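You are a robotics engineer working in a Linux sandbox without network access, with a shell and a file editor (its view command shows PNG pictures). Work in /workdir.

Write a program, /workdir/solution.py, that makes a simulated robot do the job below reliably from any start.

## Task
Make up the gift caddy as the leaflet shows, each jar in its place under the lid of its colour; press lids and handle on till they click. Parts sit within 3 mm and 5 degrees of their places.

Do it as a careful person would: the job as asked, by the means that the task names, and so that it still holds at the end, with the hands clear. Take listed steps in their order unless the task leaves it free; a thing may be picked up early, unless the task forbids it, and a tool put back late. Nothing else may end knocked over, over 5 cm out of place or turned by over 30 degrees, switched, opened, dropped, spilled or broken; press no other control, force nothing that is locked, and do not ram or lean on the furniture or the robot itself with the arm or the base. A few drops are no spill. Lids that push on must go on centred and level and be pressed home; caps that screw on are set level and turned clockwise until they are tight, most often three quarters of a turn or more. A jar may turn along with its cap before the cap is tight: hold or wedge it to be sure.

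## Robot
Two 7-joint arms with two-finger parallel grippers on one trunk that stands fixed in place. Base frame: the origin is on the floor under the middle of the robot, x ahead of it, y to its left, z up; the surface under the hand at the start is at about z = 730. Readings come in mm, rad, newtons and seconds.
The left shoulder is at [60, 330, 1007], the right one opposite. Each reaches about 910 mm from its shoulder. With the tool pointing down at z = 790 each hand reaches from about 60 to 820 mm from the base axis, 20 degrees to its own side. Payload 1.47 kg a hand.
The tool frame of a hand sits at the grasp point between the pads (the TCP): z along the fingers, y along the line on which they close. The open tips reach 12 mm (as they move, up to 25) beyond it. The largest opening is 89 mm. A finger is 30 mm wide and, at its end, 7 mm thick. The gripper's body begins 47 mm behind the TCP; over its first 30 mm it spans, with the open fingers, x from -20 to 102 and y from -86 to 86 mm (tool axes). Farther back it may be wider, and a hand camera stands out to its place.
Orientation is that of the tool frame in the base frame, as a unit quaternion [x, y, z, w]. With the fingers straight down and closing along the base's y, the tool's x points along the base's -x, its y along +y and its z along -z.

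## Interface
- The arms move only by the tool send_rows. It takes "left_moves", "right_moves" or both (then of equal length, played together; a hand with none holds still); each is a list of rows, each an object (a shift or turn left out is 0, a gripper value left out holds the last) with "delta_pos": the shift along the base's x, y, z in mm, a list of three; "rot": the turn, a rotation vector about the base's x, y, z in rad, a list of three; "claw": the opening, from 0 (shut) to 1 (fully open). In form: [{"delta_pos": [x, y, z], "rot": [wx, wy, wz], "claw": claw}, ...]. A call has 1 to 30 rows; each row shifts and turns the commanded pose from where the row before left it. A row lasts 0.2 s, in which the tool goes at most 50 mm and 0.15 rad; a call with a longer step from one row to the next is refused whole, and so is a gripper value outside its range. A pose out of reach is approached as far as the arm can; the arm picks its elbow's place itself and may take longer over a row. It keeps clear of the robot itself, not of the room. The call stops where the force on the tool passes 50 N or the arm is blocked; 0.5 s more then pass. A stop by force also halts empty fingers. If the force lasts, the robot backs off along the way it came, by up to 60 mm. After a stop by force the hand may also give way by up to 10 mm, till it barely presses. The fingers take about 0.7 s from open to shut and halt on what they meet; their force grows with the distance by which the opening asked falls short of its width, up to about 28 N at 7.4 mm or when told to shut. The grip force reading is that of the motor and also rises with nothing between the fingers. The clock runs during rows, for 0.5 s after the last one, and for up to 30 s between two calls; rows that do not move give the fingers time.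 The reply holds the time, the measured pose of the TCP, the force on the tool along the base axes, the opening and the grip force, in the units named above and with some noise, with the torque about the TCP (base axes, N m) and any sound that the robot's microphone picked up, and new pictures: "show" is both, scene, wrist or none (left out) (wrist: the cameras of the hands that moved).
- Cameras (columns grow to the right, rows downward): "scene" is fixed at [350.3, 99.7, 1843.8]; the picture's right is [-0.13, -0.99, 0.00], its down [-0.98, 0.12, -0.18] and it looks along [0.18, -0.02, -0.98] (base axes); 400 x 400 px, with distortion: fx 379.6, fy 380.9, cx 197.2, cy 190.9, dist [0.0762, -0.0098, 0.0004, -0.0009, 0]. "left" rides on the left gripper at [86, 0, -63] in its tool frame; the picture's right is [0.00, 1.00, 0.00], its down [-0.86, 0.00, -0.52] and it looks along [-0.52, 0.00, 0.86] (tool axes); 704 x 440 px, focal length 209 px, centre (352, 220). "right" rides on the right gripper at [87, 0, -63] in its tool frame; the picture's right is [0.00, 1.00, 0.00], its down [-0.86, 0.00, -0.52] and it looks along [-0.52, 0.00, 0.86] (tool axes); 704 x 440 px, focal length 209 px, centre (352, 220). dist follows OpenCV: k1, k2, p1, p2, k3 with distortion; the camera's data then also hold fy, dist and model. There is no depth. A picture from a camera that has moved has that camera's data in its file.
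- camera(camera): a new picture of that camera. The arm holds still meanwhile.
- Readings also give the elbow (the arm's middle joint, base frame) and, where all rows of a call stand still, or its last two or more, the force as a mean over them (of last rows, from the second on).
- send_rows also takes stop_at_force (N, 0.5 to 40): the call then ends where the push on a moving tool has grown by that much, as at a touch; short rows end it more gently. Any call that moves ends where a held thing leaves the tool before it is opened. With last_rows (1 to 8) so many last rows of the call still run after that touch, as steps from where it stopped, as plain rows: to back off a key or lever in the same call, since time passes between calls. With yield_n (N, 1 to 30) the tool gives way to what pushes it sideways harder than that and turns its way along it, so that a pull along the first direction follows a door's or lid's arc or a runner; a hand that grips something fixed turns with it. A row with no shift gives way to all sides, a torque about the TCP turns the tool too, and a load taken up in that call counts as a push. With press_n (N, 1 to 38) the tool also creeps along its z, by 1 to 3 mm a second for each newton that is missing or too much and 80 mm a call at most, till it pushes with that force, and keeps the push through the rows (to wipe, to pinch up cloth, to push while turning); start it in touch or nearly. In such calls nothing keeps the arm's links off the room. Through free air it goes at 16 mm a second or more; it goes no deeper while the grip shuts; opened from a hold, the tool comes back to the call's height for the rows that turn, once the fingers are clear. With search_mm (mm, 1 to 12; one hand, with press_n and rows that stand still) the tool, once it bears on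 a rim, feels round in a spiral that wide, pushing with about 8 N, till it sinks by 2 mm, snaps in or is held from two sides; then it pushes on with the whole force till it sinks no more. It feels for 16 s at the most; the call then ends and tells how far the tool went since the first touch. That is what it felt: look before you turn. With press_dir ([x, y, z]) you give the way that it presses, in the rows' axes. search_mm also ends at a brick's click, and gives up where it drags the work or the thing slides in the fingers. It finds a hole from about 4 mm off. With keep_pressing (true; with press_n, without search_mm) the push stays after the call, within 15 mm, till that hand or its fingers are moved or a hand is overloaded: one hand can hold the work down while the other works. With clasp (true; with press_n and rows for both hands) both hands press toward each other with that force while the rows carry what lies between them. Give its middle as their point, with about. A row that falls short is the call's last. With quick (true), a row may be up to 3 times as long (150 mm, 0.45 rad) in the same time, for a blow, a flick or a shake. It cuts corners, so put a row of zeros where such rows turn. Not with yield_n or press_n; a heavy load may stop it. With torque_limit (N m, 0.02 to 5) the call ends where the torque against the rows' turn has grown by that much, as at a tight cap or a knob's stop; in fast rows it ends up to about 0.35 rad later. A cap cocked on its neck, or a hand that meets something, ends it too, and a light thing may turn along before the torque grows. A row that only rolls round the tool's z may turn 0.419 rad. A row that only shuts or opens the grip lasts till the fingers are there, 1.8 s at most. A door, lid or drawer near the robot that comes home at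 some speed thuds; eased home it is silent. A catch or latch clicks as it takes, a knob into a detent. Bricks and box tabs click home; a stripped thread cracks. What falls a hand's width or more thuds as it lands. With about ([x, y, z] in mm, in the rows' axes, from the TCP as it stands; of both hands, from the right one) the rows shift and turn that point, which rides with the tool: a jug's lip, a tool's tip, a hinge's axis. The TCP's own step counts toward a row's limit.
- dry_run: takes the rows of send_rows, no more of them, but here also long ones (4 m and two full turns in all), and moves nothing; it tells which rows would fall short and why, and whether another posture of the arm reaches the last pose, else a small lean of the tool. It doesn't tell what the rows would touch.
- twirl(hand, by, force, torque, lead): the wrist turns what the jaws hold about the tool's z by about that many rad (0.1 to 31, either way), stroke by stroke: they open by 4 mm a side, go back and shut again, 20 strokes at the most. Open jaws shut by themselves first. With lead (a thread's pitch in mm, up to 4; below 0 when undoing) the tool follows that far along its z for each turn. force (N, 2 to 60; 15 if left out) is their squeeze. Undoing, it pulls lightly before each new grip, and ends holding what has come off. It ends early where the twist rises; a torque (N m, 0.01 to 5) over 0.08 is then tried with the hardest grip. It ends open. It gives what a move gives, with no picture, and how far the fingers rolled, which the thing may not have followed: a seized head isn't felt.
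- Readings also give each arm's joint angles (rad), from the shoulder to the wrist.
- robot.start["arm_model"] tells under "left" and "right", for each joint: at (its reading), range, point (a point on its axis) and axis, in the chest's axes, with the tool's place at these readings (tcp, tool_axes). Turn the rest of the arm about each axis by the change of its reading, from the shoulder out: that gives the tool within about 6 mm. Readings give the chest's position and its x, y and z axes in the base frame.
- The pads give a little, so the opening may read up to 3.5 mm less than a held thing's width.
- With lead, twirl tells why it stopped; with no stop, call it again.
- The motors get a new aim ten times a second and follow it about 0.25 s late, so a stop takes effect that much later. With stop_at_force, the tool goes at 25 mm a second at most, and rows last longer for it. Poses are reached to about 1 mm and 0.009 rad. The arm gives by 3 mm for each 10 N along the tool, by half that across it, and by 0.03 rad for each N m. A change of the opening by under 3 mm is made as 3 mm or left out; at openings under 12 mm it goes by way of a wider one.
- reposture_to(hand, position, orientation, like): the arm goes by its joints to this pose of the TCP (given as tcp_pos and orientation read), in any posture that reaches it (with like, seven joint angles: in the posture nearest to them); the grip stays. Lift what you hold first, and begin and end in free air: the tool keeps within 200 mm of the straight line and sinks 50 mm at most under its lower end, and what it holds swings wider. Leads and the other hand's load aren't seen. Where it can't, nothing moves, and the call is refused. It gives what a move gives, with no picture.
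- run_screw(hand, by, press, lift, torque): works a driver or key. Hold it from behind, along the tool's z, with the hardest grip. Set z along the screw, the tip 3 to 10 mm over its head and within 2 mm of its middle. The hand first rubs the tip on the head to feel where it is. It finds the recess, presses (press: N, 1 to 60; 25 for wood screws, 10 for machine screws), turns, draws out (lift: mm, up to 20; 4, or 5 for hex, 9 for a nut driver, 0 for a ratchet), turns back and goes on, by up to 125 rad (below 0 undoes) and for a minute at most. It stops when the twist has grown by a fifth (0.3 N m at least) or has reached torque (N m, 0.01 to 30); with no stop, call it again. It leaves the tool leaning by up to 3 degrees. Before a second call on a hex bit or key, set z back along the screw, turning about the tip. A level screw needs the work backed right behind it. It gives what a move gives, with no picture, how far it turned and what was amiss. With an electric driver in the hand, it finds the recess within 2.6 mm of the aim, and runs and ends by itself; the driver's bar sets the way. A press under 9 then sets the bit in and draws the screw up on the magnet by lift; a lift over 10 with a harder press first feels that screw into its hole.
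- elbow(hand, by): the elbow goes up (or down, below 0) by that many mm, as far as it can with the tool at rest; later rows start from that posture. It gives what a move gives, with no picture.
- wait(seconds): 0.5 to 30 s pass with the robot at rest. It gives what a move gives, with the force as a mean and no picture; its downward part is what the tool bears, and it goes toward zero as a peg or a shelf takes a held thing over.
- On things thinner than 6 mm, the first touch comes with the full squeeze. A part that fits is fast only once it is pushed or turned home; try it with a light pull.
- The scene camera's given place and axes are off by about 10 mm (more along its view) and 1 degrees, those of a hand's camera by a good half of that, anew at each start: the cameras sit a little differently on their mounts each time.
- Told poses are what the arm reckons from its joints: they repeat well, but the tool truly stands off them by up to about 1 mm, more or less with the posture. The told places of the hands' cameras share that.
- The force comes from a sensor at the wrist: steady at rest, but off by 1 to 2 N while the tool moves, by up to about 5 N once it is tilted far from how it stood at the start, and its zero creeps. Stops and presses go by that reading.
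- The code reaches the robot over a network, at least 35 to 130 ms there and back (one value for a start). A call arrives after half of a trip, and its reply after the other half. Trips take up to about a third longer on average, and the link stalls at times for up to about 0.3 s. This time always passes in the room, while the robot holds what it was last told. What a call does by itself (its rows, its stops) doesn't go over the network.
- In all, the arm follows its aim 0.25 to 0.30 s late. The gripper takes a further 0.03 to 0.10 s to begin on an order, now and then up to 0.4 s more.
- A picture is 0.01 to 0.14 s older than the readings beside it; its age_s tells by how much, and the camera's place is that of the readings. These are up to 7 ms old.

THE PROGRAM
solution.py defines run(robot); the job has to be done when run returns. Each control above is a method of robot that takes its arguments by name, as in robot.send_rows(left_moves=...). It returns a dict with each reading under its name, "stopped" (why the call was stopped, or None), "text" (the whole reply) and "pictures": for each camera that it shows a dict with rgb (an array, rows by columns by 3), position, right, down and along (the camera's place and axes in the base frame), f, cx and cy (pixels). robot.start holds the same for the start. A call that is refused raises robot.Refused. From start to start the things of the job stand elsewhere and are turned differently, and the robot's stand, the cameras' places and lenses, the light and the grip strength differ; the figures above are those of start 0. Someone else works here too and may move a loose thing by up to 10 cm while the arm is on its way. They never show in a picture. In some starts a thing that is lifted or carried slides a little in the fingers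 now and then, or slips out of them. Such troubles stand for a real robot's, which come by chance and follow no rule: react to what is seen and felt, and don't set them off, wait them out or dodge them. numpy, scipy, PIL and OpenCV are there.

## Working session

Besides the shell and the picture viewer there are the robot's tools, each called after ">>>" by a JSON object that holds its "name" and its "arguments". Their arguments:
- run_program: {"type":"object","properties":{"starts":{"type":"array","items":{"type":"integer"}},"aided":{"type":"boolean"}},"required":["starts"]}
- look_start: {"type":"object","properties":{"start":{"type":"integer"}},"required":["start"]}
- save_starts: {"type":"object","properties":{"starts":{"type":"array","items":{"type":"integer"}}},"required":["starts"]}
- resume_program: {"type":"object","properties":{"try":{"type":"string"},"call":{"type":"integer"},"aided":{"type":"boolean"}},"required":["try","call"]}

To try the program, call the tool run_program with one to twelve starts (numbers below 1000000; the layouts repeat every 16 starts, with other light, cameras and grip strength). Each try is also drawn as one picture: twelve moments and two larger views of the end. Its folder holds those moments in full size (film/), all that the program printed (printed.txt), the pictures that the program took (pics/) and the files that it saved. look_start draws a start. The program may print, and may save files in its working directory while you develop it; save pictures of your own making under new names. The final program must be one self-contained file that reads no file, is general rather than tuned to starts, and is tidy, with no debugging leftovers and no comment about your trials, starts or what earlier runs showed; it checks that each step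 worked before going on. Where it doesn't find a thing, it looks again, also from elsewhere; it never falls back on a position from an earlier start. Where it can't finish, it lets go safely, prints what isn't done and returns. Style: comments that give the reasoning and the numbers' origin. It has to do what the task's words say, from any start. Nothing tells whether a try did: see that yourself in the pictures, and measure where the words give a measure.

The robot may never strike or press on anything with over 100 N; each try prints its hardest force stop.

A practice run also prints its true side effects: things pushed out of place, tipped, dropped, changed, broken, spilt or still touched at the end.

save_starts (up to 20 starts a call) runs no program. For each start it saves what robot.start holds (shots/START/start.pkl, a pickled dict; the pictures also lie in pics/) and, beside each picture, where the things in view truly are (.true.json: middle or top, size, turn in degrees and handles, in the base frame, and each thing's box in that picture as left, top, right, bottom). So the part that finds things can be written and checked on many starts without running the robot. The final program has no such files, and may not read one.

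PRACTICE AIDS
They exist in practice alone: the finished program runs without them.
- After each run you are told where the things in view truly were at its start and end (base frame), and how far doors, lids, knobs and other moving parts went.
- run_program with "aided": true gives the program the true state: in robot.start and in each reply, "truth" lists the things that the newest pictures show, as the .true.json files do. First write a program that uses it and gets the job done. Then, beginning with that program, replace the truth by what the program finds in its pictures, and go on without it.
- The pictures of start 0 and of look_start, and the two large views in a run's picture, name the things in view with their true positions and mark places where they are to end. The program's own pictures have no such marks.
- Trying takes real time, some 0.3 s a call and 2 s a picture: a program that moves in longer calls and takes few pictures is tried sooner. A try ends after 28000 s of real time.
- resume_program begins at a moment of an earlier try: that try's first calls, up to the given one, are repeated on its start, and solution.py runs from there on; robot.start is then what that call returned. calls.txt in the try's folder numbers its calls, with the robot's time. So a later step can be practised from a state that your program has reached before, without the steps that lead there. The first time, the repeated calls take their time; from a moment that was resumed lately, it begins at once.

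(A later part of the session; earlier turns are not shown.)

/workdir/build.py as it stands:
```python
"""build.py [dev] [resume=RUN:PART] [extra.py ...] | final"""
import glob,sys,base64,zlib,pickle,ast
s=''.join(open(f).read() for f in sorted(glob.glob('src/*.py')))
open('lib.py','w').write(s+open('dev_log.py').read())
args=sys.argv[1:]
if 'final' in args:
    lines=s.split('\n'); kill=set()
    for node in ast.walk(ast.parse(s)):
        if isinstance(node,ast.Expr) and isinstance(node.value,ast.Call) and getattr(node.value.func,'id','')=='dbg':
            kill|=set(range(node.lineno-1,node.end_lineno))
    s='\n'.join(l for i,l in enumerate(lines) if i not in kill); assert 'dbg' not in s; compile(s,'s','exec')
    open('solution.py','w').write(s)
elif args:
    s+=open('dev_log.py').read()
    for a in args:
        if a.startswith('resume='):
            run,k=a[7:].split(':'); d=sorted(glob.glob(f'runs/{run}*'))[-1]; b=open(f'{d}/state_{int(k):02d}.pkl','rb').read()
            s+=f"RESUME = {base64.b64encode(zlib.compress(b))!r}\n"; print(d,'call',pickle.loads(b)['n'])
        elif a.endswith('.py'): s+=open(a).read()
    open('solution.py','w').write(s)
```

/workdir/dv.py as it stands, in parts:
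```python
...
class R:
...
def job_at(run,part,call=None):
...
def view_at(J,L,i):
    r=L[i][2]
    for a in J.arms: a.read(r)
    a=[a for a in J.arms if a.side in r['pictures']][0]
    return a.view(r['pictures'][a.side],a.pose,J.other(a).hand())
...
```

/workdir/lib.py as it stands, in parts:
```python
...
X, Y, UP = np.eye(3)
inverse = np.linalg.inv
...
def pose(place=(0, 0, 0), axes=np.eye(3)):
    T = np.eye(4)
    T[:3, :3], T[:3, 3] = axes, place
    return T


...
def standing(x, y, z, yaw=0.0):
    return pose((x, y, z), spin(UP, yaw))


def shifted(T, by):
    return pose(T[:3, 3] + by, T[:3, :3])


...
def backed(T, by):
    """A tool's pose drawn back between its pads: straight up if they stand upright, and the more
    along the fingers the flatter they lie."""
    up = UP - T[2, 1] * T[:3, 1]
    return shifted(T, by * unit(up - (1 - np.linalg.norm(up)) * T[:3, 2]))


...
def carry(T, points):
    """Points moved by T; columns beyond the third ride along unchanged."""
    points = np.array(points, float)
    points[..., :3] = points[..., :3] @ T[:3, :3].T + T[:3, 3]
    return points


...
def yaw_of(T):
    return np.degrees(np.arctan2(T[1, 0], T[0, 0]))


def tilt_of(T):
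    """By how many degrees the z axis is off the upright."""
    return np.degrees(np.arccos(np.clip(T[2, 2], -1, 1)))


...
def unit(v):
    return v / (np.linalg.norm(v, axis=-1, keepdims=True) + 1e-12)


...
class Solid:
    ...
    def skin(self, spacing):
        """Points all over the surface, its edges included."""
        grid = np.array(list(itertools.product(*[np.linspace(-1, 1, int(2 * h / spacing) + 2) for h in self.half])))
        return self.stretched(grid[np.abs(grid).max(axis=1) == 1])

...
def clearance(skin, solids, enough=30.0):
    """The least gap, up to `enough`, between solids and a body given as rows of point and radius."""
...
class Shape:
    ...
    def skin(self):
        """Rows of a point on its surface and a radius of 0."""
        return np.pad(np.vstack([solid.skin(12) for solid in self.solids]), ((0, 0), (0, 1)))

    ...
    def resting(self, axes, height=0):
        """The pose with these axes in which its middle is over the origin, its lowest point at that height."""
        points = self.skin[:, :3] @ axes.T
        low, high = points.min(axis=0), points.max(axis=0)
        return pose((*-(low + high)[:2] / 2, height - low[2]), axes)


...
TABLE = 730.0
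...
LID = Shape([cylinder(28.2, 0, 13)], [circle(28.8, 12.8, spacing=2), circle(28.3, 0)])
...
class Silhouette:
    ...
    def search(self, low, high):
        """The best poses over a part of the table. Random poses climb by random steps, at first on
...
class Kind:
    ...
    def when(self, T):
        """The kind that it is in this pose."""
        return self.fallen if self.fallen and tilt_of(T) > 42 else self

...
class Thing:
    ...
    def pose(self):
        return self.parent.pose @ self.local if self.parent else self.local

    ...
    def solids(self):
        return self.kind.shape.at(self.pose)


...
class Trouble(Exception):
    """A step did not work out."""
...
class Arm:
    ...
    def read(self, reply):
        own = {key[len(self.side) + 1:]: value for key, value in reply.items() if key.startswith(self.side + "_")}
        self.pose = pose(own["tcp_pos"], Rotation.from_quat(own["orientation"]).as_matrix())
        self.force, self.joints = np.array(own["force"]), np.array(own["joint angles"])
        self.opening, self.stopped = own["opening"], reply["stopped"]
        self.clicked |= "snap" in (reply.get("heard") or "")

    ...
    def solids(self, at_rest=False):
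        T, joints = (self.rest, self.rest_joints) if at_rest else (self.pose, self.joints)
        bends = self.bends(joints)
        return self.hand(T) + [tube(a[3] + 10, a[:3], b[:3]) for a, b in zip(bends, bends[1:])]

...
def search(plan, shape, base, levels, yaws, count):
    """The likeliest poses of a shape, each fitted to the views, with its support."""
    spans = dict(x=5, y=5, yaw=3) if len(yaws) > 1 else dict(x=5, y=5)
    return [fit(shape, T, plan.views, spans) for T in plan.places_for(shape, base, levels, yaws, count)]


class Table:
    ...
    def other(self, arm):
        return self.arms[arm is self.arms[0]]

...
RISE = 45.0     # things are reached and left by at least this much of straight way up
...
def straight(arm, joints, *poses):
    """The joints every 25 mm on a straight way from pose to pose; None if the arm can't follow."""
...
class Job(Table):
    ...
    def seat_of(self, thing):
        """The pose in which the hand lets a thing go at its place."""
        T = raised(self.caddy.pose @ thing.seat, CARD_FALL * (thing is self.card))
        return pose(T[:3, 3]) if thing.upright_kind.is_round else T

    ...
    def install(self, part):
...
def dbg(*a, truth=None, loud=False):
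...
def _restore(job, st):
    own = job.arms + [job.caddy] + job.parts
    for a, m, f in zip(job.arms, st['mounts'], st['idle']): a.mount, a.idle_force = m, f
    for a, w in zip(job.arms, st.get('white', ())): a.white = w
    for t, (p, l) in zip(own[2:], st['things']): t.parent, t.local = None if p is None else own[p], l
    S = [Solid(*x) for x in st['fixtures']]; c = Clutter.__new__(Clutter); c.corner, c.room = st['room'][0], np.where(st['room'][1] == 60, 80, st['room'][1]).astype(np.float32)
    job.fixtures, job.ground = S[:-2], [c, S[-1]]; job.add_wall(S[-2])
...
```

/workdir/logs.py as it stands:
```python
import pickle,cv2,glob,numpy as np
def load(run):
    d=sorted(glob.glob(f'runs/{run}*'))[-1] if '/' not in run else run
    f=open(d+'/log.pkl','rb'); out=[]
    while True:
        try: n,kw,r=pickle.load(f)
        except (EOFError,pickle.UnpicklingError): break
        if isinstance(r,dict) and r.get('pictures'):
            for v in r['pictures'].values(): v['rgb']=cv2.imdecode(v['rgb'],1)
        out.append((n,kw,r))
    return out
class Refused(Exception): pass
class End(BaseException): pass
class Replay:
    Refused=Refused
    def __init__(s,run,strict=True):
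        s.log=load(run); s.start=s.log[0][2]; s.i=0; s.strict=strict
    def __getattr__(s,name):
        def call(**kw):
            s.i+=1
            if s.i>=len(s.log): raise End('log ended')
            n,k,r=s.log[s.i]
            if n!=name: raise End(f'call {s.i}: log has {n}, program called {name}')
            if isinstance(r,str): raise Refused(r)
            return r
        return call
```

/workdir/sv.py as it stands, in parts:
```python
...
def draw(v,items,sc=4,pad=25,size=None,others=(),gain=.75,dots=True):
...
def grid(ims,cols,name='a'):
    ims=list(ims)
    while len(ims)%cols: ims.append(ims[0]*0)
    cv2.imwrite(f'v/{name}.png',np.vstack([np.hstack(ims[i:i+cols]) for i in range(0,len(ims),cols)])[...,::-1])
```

View /workdir/runs/024_start19/film.png

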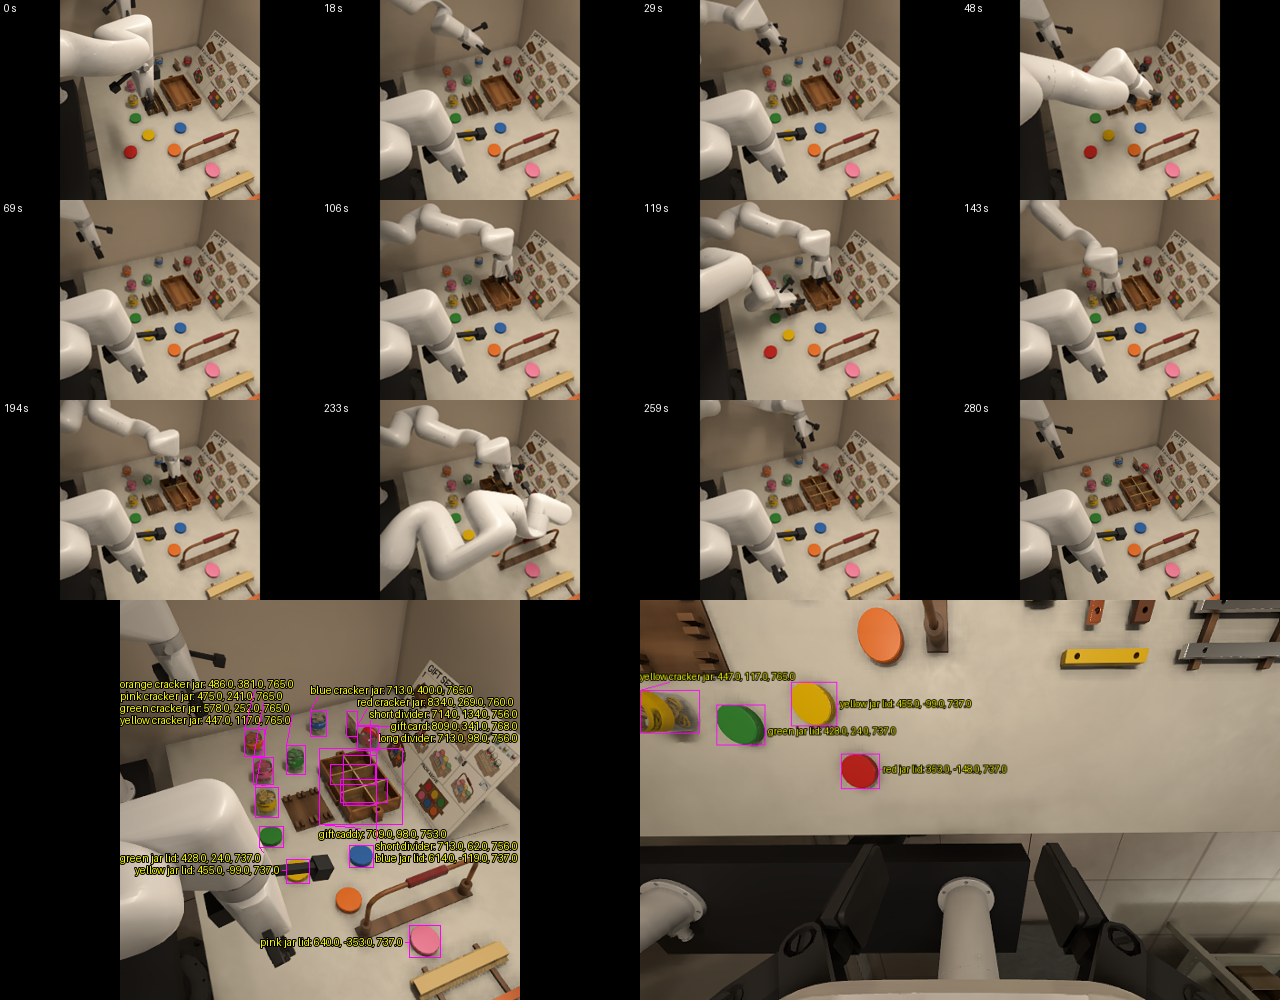

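```bash
cd /workdir && cat > t_tmp.py <<'E'
import glob,re
for d in sorted(glob.glob('runs/01[5-9]*')+glob.glob('runs/02*')):
    try: L=open(d+'/dbg.txt').read().split('\n')
    except: continue
    out=''; cur='?'
    for l in L:
        m=re.search(r'fit (?:\w+ )*?(jar|lid|divider|card|handle|caddy):',l)
        if m: cur=dict(jar='j',lid='l',divider='d',card='c',handle='h',caddy='k')[m.group(1)]
        if ' gripped ' in l: out+=cur
        if 'held thing left' in l and 'in row' in l: out+='!'
        if 'DROPPED' in l: out+='x'
        if 'SLID' in l and 'hand 2' in l: out+='~'
    if len(out)>5: print(d[5:],out)
E
python t_tmp.py | column -c 200
```

```text
bash: column: command not found
Exception ignored on flushing sys.stdout:
BrokenPipeError: [Errno 32] Broken pipe
```

```bash
cd /workdir && python t_tmp.py | paste - - 
```

```text
016_start0 dddjjjjjjlll	016_start1 dddjjjjjjllllllch
016_start5 dddjjjjjjllllllch	016_start7 dddjjjjjjllllllch
016_start8 dddjjjjjjllllllch	017_start0 dddjjjjjjllllllch
017_start10 dddjjjjjjllllllchh	017_start11 dddjjjjjjllllllc
017_start12 dddjjjjjjll	017_start13 dddjjjjjjlllllllch
017_start14 dddjjjjjjllll	017_start15 dddjjjjjjl
017_start2 kkdddjjjjjjllllllllch	017_start3 dddjjjjjjlllllllch
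017_start4 dddjjjjjjllllllch	017_start9 dddjjjjjjlllllllch
018_start18 kkdddjjjjjjllllllllch	018_start21 dddjjjjjjllllllch
018_start22 dddjjjjjjllllll!lch	018_start23 dddjjjjjjllllllch
018_start24 dddjjjjjjllllllch	018_start25 d!dddjjj
018_start26 dddjjjjjjllllllch	018_start27 kdddjjjjjjl!llllllch
018_start30 dddjjjjjjllllllc	018_start31 dddjjjjjjllllllch
019_start17 dddjjjjjjllllllch	019_start19 dddjjjjjjlllllllch
019_start27 kdddjjjjjjllllllch	019_start28 dddjjjjjjlllll
019_start30 dddjjjjjjlllll	020_start17 dd~djj!
020_start19 dddjjjjjjlllllllch	020_start25 dddjjjjj!jjlllllllc
020_start27 kdddjjjjjjllllllch	021_start21 dxddxdddxl
021_start30 dxd~dxdx	022_start16 dddjjjjjjllllllch
022_start17 dddjjjjj!jjjllllllch	022_start25 ddd~jj
022_start28 dddjj!jjjjjjjllllllch!	022_start29 ddd~jjjjjjlllllllch
022_start30 dddjjjjjjllllllch	022_start32 dddjjjjjjllllllch
023_start20 dddjxjxjjxjjj	023_start25 dddjxjjjjxjj
023_start33 dddjxjx	023_start34 kkdddjxjx
023_start35 dddj!x	024_start16 dddjjjjjjlxl
024_start19 d~d~dj!	024_start21 dddjjjjjjlxllxllxlxlx
024_start22 dddjj!jjjjjjlx	024_start27 kdddjj!jjj!jjjjjjlxlxlllxl
```

```bash
cd /workdir && cat > t_tmp.py <<'E'
from dv import *
ims=[]
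def pics(L,a,b): return [i for i in range(a,b+1) if isinstance(L[i][2],dict) and L[i][2].get('pictures')]
for run,a,b,c in (('024_start16',185,197,(528,-117,730)),('024_start21',188,198,(524,-19,730)),('024_start21',266,273,(720,-62,750)),('024_start27',294,300,(568,-23,740)),('024_start22',286,293,(823,-54,730))):
    J,L=job_at(run,9); I=pics(L,a,b); print(run,I)
    for i in (I*2)[:4]:
        v=view_at(J,L,i); ims.append(draw(v,[(LID,standing(*c))],size=300,pad=20,dots=False))
grid(ims,4)
E
python t_tmp.py; sed -n '/DROPPED red/,/DROPPED green/p' runs/024_start27/dbg.txt | grep -v "candidate\|press\|scores\|merits" | cut -c1-140 | head -50
```

```text
024_start16 [187, 189, 193, 197]
024_start21 [190, 192, 194, 198]
024_start21 [268, 270, 273]
024_start27 [296, 298, 300]
024_start22 [288, 290, 293]
293   633    DROPPED red lid 7 0.0
293   633 TROUBLE the red lid slipped out of the fingers
293   633 find again red lid
300   649 found red lid 164 [568. -23. 752.]  ERR [-0.4  0.1  0.1]
300   649 red lid: right cost 19.3 tilt 46 x -11 yaw 30 -> 30 [ 0.4 -0.1  0.1  2.5 -1.1  0.   1.2]
300   649 red lid: left cost 9.6 tilt 15 x -1 yaw -30 -> -15 [ 0.7  0.  -0.   2.1 -0.1  0.8  0.2]
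300   649 red lid: right cost 14.6 tilt 24 x -8 yaw 66 -> 45 [ 0.5  0.4  0.1  2.1  0.4  0.2 -1. ]
300   649 red lid: right cost 14.6 tilt 24 x -8 yaw 66 -> 45 [ 0.5  0.4  0.1  2.1  0.4  0.2 -1. ]
300   649 red lid: right cost 14.6 tilt 24 x -8 yaw 66 -> 30 [ 0.5  0.4  0.1  2.1  0.4  0.2 -1. ]
300   649 red lid: right cost 14.6 tilt 24 x -8 yaw 66 -> 45 [ 0.5  0.4  0.1  2.1  0.4  0.2 -1. ]
300   649 red lid: right cost 14.5 tilt 24 x -8 yaw 66 -> 45 [ 0.5  0.4  0.1  2.1  0.4  0.2 -1. ]
300   649 red lid: right cost 14.8 tilt 24 x -8 yaw 66 -> 15 [ 0.5  0.4  0.1  2.1  0.4  0.2 -1. ]
300   649 red lid: right cost 14.5 tilt 24 x -8 yaw 66 -> 60 [ 0.5  0.4  0.1  2.1  0.4  0.2 -1. ]
300   649 red lid: right cost 14.4 tilt 24 x -8 yaw 66 -> 60 [ 0.5  0.4  0.1  2.1  0.4  0.2 -1. ]
300   649 red lid: right cost 14.4 tilt 24 x -8 yaw 66 -> 60 [ 0.5  0.4  0.1  2.1  0.4  0.2 -1. ]
300   649 red lid: left cost 16.3 tilt 24 x -8 yaw 66 -> -0 [ 0.8  0.7 -0.1  1.6 -0.5  1.   2.2]
300   649 yellow lid: left cost 9.2 tilt 0 x 0 yaw -75 -> -45 [ 0.7  0.8  0.   1.4  0.   1.  -0.6]
300   649 yellow lid: left cost 9.1 tilt 0 x 0 yaw -75 -> -45 [ 0.7  0.8  0.   1.4  0.   1.  -0.6]
300   649 yellow lid: left cost 9.1 tilt 0 x 0 yaw -75 -> -45 [ 0.7  0.8  0.   1.4  0.   1.  -0.6]
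300   649 yellow lid: left cost 9.2 tilt 0 x 0 yaw -75 -> -60 [ 0.7  0.8  0.   1.4  0.   1.  -0.6]
300   649 yellow lid: right cost 9.6 tilt 0 x 0 yaw 75 -> 30 [ 0.5  0.5  0.   1.8 -0.   0.8 -0.8]
300   649 yellow lid: right cost 9.6 tilt 0 x 0 yaw 75 -> 30 [ 0.5  0.5  0.   1.8 -0.   0.8 -0.8]
300   649 aside yellow lid
305   686   fit yellow lid: 0.85 [ 0.3 -1.2  0. ] [ 0.  0.  0.]  ERR [ 0.1 -0.3  0. ]
307   690   gripped 56.8 [-0.6 -0.  -0.5] [ 0.   0.1  0.1]
310   695    DROPPED yellow lid 7 0.0
310   695 TROUBLE the yellow lid slipped out of the fingers
310   695 find again yellow lid
319   713 found yellow lid 0 [ 518. -125.  730.]  ERR [ 0.4 -0.2  0. ]
319   713 red lid: left cost 10.2 tilt 15 x -1 yaw -30 -> -15 [ 0.7  0.6 -0.   1.8 -0.1  0.5  0.2]
323   727   fit red lid: 0.90 [-0.6 -0.1  0. ] [ 0.  0. -0.]  ERR [ 0.4  0.2  0. ]
325   731   gripped 58.0 [-0.8 -0.  -0.3] [ 0.3  0.2  1.9]
327   736   in hand 1 0.82 0.83  [ 1.5 -0.4  1.7]  ERR [ 0.   0.1 -0.1]
327   736   fit caddy: 0.86 [-0. -0.  0.] [ 0.   0.  -0.2]  ERR [-0.2  0.1  0. ]
327   736   fit red jar: 0.77 [-0.6  0.3  0. ] [ 0.  0.  0.]  ERR [-0.1  0.6  0. ]
329   743   lowered [-0.2 -0.2  1.5] [ 0.2  0.1  1.2] True
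336   748    [heard] snap
340   753   fit caddy: 0.74 [-0.1  0.2  0. ] [ 0.   0.   0.1]  ERR [-0.3  0.2  0. ]
340   753   fit red lid: 0.47 [ 0.9 -0.7  0. ] [ 0.  0. -0.]  ERR [ 0.3 -0.   0. ]
340   753   miss [-0.3  0.3 -0. ] True  ERR [ 0.   0.2  0. ]
340   753 yellow lid: left cost 11.6 tilt 15 x -1 yaw -45 -> -60 [ 0.8  0.6  0.   1.7  0.   0.5 -0. ]
344   761   fit yellow lid: 0.87 [-0.1  0.5  0. ] [ 0.  0.  0.]  ERR [ 0.3  0.3  0. ]
346   765   gripped 57.6 [-0.1 -0.   0.5] [-0.1  0.   0.1]
348   770   in hand 1 0.8 0.77  [ 0.7 -1.2  2.3]  ERR [ 0.2  0.  -0.5]
348   770   fit caddy: 0.87 [-0.2 -0.3  0. ] [ 0.  0.  0.]  ERR [-0.4 -0.1  0. ]
348   770   fit yellow jar: 0.76 [ 0.   0.2  0. ] [ 0.  0. -0.]  ERR [-0.   0.4  0. ]
350   777   lowered [-0.1 -0.4  0.4] [-0.4  0.4  2.1] False
353   779    [heard] snap
357   785   fit caddy: 0.89 [ 0.3  0.   0. ] [ 0.   0.   0.1]  ERR [-0.2 -0.1  0. ]
357   785   fit yellow lid: 0.51 [-0.9  0.2  0. ] [ 0.  0.  0.]  ERR [-0.5  0.8  0. ]
```

View /workdir/v/a.png

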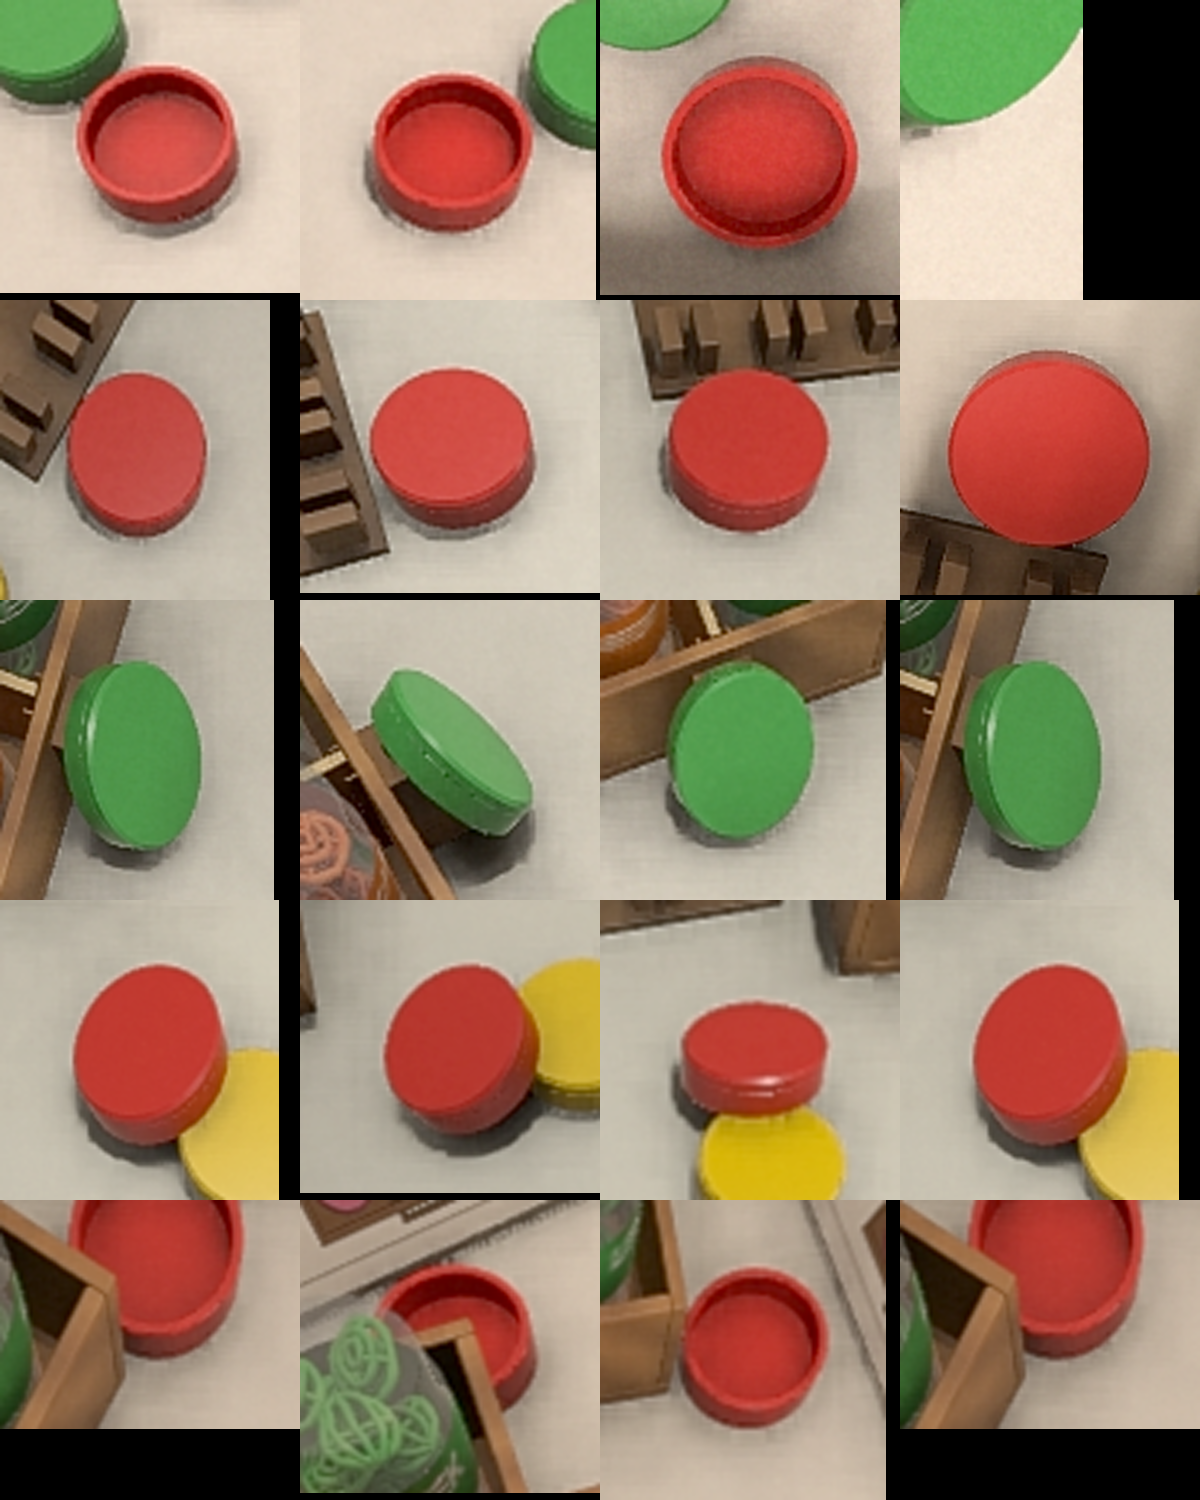

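```bash
cd /workdir && cat t_up.py; cat src/30_solids.py | sed -n 1,153p; grep -n "def " src/10_geometry.py src/20_kinematics.py | cut -d: -f3-
```

```text
from cases import *
import time,sys
lib.dbg=lambda *a,**k: print('     ',*a) if V_ else None
V_='-v' in sys.argv
def rest(J):
    for a in J.arms: a.pose,a.joints,a.opening,a.load=a.rest,a.rest_joints,88.8,None
def mock(J):
    def take(thing,ch):
        arm=ch.arm; giver=J.other(arm); kind=thing.upright_kind if giver.load else thing.kind
        T=thing.pose@ch.turn@ch.grasp; print('  take',thing.name,arm.side,'at',T[:3,3],'lean',round(180-tilt_of(T)),'grasp',ch.grasp[:3,3],ch.grasp[:3,1].round(2),'->',ch.goal[:3,3],round(yaw_of(ch.goal)),f'{time.time()-t:.0f}s',flush=True)
        rest(J); arm.pose=T; arm.joints=straight(arm,ch.joints,backed(T,RISE),T)[-1]; arm.opening=kind.width; arm.load=thing
        thing.parent,thing.local,thing.kind=arm,inverse(ch.grasp),kind
    def set_down(arm,goal,kind):
        th=arm.load; th.kind=kind; th.put(goal); rest(J); print('  set down',goal[:3,3],round(tilt_of(goal)))
    def travel(arm,way):
        print("  travel",arm.side,way.down[-1][:3,3])
        assert way; arm.joints=straight(arm,way.joints,*way.down)[-1]; arm.pose=way.down[-1]
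    def put(arm,p): p.put(J.seat_of(p),J.caddy); rest(J); print('  put',p.name)
    J.take,J.set_down,J.travel=take,set_down,travel; J.put_flat=J.put_jar=J.put_lid=J.put_handle=put
    def find_again(th): rest(J); print('  found',th.pose[:3,3])
    J.find_again=find_again; J.retire=lambda a:None
    for a in J.arms:
        a.grip=lambda o,a=a: setattr(a,'opening',o)
        a.move=lambda *g,a=a,**k: setattr(a,'pose',g[-1]) or True
    J.look=lambda a:None; J.watch=lambda *a:[]; J.refit=lambda *a:True
if __name__=='__main__':
  for k in map(int,[a for a in sys.argv[1:] if a!='-v']):
    run=CASES[k][0]; J,_,th,_=case(k); T=pickle.load(open(f'tmp/loc{k}.pkl','rb'))
    th.kind=th.kind.when(T); th.put(th.kind.face_up(T)); rest(J); mock(J); t=time.time(); print(k,run,th.name,round(tilt_of(T)))
    try: J.install(th)
    except Trouble as e: print('  FAIL',e)
    print(f'  {time.time()-t:.0f}s')


# ---------------------------------------------------------------- solids and shapes

class Solid:
    """A box, or a cylinder along its own z, given by its pose and half sizes."""

    def __init__(self, T, half, is_round=False):
        self.T, self.half, self.is_round = T, np.array(half, float), is_round
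        self.reach = np.linalg.norm(half)

    def placed(self, T):
        return Solid(T @ self.T, self.half, self.is_round)

    def distance(self, points):
        """How far each point lies outside (below 0: inside)."""
        p = np.abs((points - self.T[:3, 3]) @ self.T[:3, :3])
        if self.is_round:
            over = np.c_[np.hypot(p[:, 0], p[:, 1]), p[:, 2]] - self.half[1:]
        else:
            over = p - self.half
        return np.linalg.norm(np.maximum(over, 0), axis=1) + np.minimum(over.max(axis=1), 0)

    def entry(self, eye, points, grow=0.0):
        """After what share of the way from the eye to each point the solid, grown by some mm, is
        met; 1 if it isn't."""
        half = self.half + grow
        start = (eye - self.T[:3, 3]) @ self.T[:3, :3]
        way = (points - eye) @ self.T[:3, :3] + 1e-9
        a, b = (-half - start) / way, (half - start) / way
        enter, leave = np.minimum(a, b), np.maximum(a, b)
        if self.is_round:
            speed = (way[:, :2] ** 2).sum(axis=1)
            nearest = -(way[:, :2] @ start[:2]) / speed
            inside = nearest ** 2 - (start[:2] @ start[:2] - half[0] ** 2) / speed
            chord = np.where(inside > 0, np.sqrt(np.abs(inside)), -1.0)
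            enter[:, 0], leave[:, 0] = nearest - chord, nearest + chord
        enter = enter.max(axis=1).clip(0, 1)
        return np.where(enter < leave.min(axis=1), enter, 1)

    def hides(self, eye, points, grow=0.0):
        return self.entry(eye, points, grow) < 1

    def stretched(self, points):
        """Points of the cube from -1 to 1, taken to their places on the solid."""
        if self.is_round:
            points = np.c_[unit(points[:, :2]) * np.abs(points[:, :2]).max(axis=1, keepdims=True), points[:, 2]]
        return carry(self.T, points * self.half)

    def skin(self, spacing):
        """Points all over the surface, its edges included."""
        grid = np.array(list(itertools.product(*[np.linspace(-1, 1, int(2 * h / spacing) + 2) for h in self.half])))
        return self.stretched(grid[np.abs(grid).max(axis=1) == 1])

    def coat(self, spacing, axes=(0, 1, 2)):
        """The faces across the given axes, in patches: rows of a patch's middle and of the way
        that it faces, which is as long as its area."""
        rows = []
        for axis, sign in itertools.product(axes, (1, -1)):
            counts = np.where(np.arange(3) == axis, 1, np.ceil(2 * self.half / spacing)).astype(int)
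            cells = (2 * np.array(list(np.ndindex(*counts))) + 1) / counts - 1
            cells[:, axis] = sign
            facing = unit(cells * ((1, 1, 0) if self.is_round and axis < 2 else np.arange(3) == axis))
            area = np.prod(2 * self.half / counts) / (2 * self.half[axis]) * (np.pi / 4 if self.is_round else 1)
            rows.append(np.c_[self.stretched(cells), area * facing @ self.T[:3, :3].T])
        return np.vstack(rows)


def clearance(skin, solids, enough=30.0):
    """The least gap, up to `enough`, between solids and a body given as rows of point and radius."""
    points, radii = skin[:, :3], skin[:, 3]
    middle = points.mean(axis=0)
    extent = (np.linalg.norm(points - middle, axis=1) + radii).max() + enough
    near = [solid for solid in solids if np.linalg.norm(solid.T[:3, 3] - middle) < extent + solid.reach]
    return min([(solid.distance(points) - radii).min() for solid in near] + [enough])


def box(x, y, z):
    """A box by its (low, high) along each axis."""
    bounds = np.array([x, y, z], float)
    return Solid(pose(bounds.mean(axis=1)), np.abs(bounds[:, 1] - bounds[:, 0]) / 2)


def cylinder(radius, low, high):
    return tube(radius, (0, 0, low), (0, 0, high))


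def tube(radius, a, b):
    """A cylinder from point a to point b."""
    way = np.subtract(b, a, dtype=float)
    axes = Rotation.align_vectors([way], [UP])[0].as_matrix()
    return Solid(pose(a + way / 2, axes), (radius, radius, np.linalg.norm(way) / 2), True)


def ring(count):
    """Cosines and sines of angles spread evenly round a circle."""
    angles = np.linspace(0, 2 * np.pi, count, endpoint=False)
    return np.c_[np.cos(angles), np.sin(angles)]


# An edge is a table with a row every few mm: a point, the direction of the edge there, and a
# radius. With a radius the row stands for the outline of a rod round that line, which lies
# elsewhere for each viewpoint; the radius's sign tells the side.

def line(*corners, spacing=3.0):
    rows = []
    for a, b in zip(np.array(corners[:-1], float), np.array(corners[1:], float)):
        count = max(1, int(np.linalg.norm(b - a) / spacing))
        rows += [np.r_[a + (b - a) * (i + 0.5) / count, unit(b - a), 0] for i in range(count)]
    return np.array(rows)


def rectangle(x, y, z, spacing=3.0):
    return line(*[(x[i], y[j], z) for i, j in ((0, 0), (1, 0), (1, 1), (0, 1), (0, 0))], spacing=spacing)


def circle(radius, z, x=0.0, y=0.0, spacing=3.0):
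    count = int(2 * np.pi * radius / spacing)
    return np.array([(x + radius * c, y + radius * s, z, -s, c, 0, 0) for c, s in ring(count)])


def rod(radius, *corners):
    axis = line(*corners)[:, :6]
    return np.vstack([np.c_[axis, np.full(len(axis), side * radius)] for side in (1, -1)])


class Shape:
    """What a kind of thing fills (solids), which edges it shows, and what of it can't be seen
    through (all of it, unless told), in its own frame."""

    def __init__(self, solids, edges, opaque=None):
        self.solids, self.edges, self.opaque = solids, np.vstack(edges), opaque or solids

    def skin(self):
        """Rows of a point on its surface and a radius of 0."""
        return np.pad(np.vstack([solid.skin(12) for solid in self.solids]), ((0, 0), (0, 1)))

    def __add__(self, other):
        return Shape(self.solids + other.solids, [self.edges, other.edges])

    def moved(self, T):
        edges = np.c_[carry(T, self.edges[:, :3]), self.edges[:, 3:6] @ T[:3, :3].T, self.edges[:, 6]]
        return Shape(self.at(T), [edges], [solid.placed(T) for solid in self.opaque])

    def at(self, T):
        return [solid.placed(T) for solid in self.solids]

    def resting(self, axes, height=0):
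        """The pose with these axes in which its middle is over the origin, its lowest point at that height."""
        points = self.skin[:, :3] @ axes.T
        low, high = points.min(axis=0), points.max(axis=0)
        return pose((*-(low + high)[:2] / 2, height - low[2]), axes)
def pose(place=(0, 0, 0), axes=np.eye(3)):
def spin(axis, degrees):
def standing(x, y, z, yaw=0.0):
def shifted(T, by):
def raised(T, by):
def backed(T, by):
def swung(axis, degrees, pivot):
def carry(T, points):
def turn_between(A, B):
def between(A, B, share):
def steps_between(A, B, length):
def yaw_of(T):
def tilt_of(T):
def wrapped(degrees):
def unit(v):
def tool_axes(yaw, tilt, roll=0):
    def __init__(self, start, side):
    def forward(self, q):
    def stretch(self, T):
    def follow(self, q, goal, elbow_normal=None):
    def postures(self, goal):
    def leaned(self, q, degrees):
```

```bash
cd /workdir && cat > mc.py <<'E'
"""mc.py KIND FROM TO [-v] [-f]: mock recovery for random landings (KIND jar|lid|flip|div|handle)"""
from dv import *
import time,sys,os,signal
V_='-v' in sys.argv
lib.dbg=lambda *a,**k: print('     ',*a) if V_ else None
STATES=sorted(glob.glob('runs/02[24]*/state_*.pkl')+glob.glob('runs/01[89]*/state_*.pkl'))
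def load(f):
    st=pickle.load(open(f,'rb')); r=R(); r.start=dict(FIRST,**st['start'])
    J=Job(r); lib._restore(J,st); rest(J); return J
if not os.path.exists('tmp/first.pkl'):
    s=logs.load('runs/022_start30')[0][2]; s['pictures']={h: dict(position=[0,0,0],right=X,down=Y,along=UP) for h in('left','right')}; pickle.dump(s,open('tmp/first.pkl','wb'))
FIRST=pickle.load(open('tmp/first.pkl','rb'))
def rest(J):
    for a in J.arms: a.pose,a.joints,a.opening,a.load=a.rest,a.rest_joints,88.8,None
def landing(kind,seed):
    rng=np.random.default_rng(seed); parts=dict(jar=range(3,9),lid=range(9,15),flip=range(9,15),div=range(3),handle=[16])[kind]
    k=rng.choice(parts); F=[f for f in STATES if f.endswith(f'_{k:02d}.pkl') and 'room' in pickle.load(open(f,'rb'))]; f=F[rng.integers(len(F))]
    J=load(f); th=J.parts[k]; th.origin=th.pose; S=J.solids(th)+J.ground[:1]
    way=(J.seat_of(th)-th.pose)[:3,3]*(1,1,0); K=th.kind if kind=='lid' else th.kind.fallen
    base=pose() if kind=='lid' else K.shape.resting(K.lies)
    while True:
        p=th.pose[:3,3]+unit(way)*rng.uniform(0,min(200,np.linalg.norm(way)))*(0.3 if kind=='handle' else 1)+rng.normal(size=3)*25
        T=standing(p[0],p[1],TABLE,rng.uniform(-180,180) if kind!='handle' else yaw_of(th.pose)+rng.normal()*10)@base
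        if clearance(carry(T,K.shape.skin),S)>0 and p[0]>330: break
    a=rng.uniform(0,6.3); d=unit(np.cross(T[:3,2],UP))*rng.choice((1,-1)) if kind=='jar' else np.array([np.cos(a),np.sin(a),0])
    for _ in range(int(rng.uniform(0,dict(jar=120,lid=80,flip=120).get(kind,20))/2)):
        N=shifted(T,2*d)
        if clearance(carry(N,K.shape.skin),S)<=0 or N[0,3]<330: break
        T=N
    th.kind=K; th.put(T); return J,th,f
def mock(J,out):
    def take(thing,ch):
        arm=ch.arm; giver=J.other(arm); kind=thing.upright_kind if giver.load else thing.kind
        T=thing.pose@ch.turn@ch.grasp; out.append(('over' if giver.load else 'take')+f':{thing.name.split()[0][:3]}{arm.side[0]}{180-tilt_of(T):.0f}')
        rest(J); arm.pose=T; arm.joints=straight(arm,ch.joints,backed(T,RISE),T)[-1]; arm.opening=kind.width; arm.load=thing
        thing.parent,thing.local,thing.kind=arm,inverse(ch.grasp),kind
    def set_down(arm,goal,kind):
        th=arm.load; th.kind=kind.when(goal) if kind.lies is None else kind; th.put(goal); rest(J)
    def travel(arm,way):
        if not way: raise Trouble('no way')
        arm.joints=straight(arm,way.joints,*way.down)[-1]; arm.pose=way.down[-1]
    def put(arm,p): p.put(J.seat_of(p),J.caddy); rest(J)
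    J.take,J.set_down,J.travel=take,set_down,travel; J.put_flat=J.put_jar=J.put_lid=J.put_handle=put
    def find_again(th): rest(J); out.append('PUSH'); th.lost=False
    J.find_again=find_again; J.retire=lambda a:None
    for a in J.arms:
        a.grip=lambda o,a=a: setattr(a,'opening',o)
        a.move=lambda *g,a=a,**k: setattr(a,'pose',g[-1]) or True
    J.look=lambda a:None; J.watch=lambda *a:[]; J.refit=lambda *a:True
def late(*a): raise Trouble('timeout')
if __name__=='__main__':
  kind=sys.argv[1]; A=[a for a in sys.argv[2:] if a[0]!='-']
  seeds=range(int(A[0]),int(A[1])) if '-f' not in sys.argv else map(int,A)
  signal.signal(signal.SIGALRM,late)
  for seed in seeds:
    J,th,f=landing(kind,seed); out=[]; mock(J,out); t=time.time(); m=carry(th.pose,th.kind.shape.skin[:,:3].mean(0))
    signal.alarm(240)
    try: J.install(th); res='ok'
    except Trouble as e: res='FAIL '+str(e)[:20]
    signal.alarm(0)
    print(kind,seed,m[:2].round().astype(int),res,*out,f'{time.time()-t:.0f}s',flush=True)
E
python build.py; export OMP_NUM_THREADS=1; (timeout 560 python mc.py jar 0 60 > tmp/mcj.txt 2>&1 &); timeout 560 python mc.py lid 0 60 > tmp/mcl.txt 2>&1; sleep 1; wc -l tmp/mc?.txt
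```

```text
  20 tmp/mcj.txt
  60 tmp/mcl.txt
  80 total
```

```bash
cd /workdir && cat tmp/mcj.txt; grep -c "ok take:[a-z0-9]* [0-9]*s" tmp/mcl.txt; grep -v "ok take:[a-z0-9]* [0-9]*s" tmp/mcl.txt
```

```text
jar 0 [522 287] ok take:oral0 take:oral32 take:oral8 22s
jar 1 [769 271] FAIL no hand can set the  2s
jar 2 [404 407] ok take:oral32 take:oral0 3s
jar 3 [702 221] FAIL no hand can set the  2s
jar 4 [667 240] ok take:blul32 take:blul8 4s
jar 5 [522 191] ok take:blul32 take:blul0 4s
jar 6 [715 330] ok take:grel20 take:grer30 4s
jar 7 [654 271] ok take:oral0 take:oral32 take:oral8 9s
jar 8 [671 298] ok take:blul0 take:blul32 take:blul0 10s
jar 9 [623 354] ok take:grel30 take:grel32 take:grer30 6s
jar 10 [624 282] ok take:blul32 take:blul8 4s
jar 11 [863 460] FAIL no hand can set the  0s
jar 12 [575 283] ok take:pinl0 take:pinl32 take:pinl0 12s
jar 13 [546 179] FAIL no hand can set the  4s
jar 14 [754 446] ok take:redl0 take:redl32 take:redl15 10s
jar 15 [567 248] ok take:oral32 take:orar15 5s
jar 16 [515 247] ok take:pinl0 take:pinl32 take:pinl0 22s
jar 17 [509 247] ok take:blul20 take:blul0 4s
jar 18 [585 281] ok take:oral32 take:oral8 4s
jar 19 [640 192] FAIL no hand can set the  6s
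59
lid 8 [813  17] FAIL no hand can take the 4s
```

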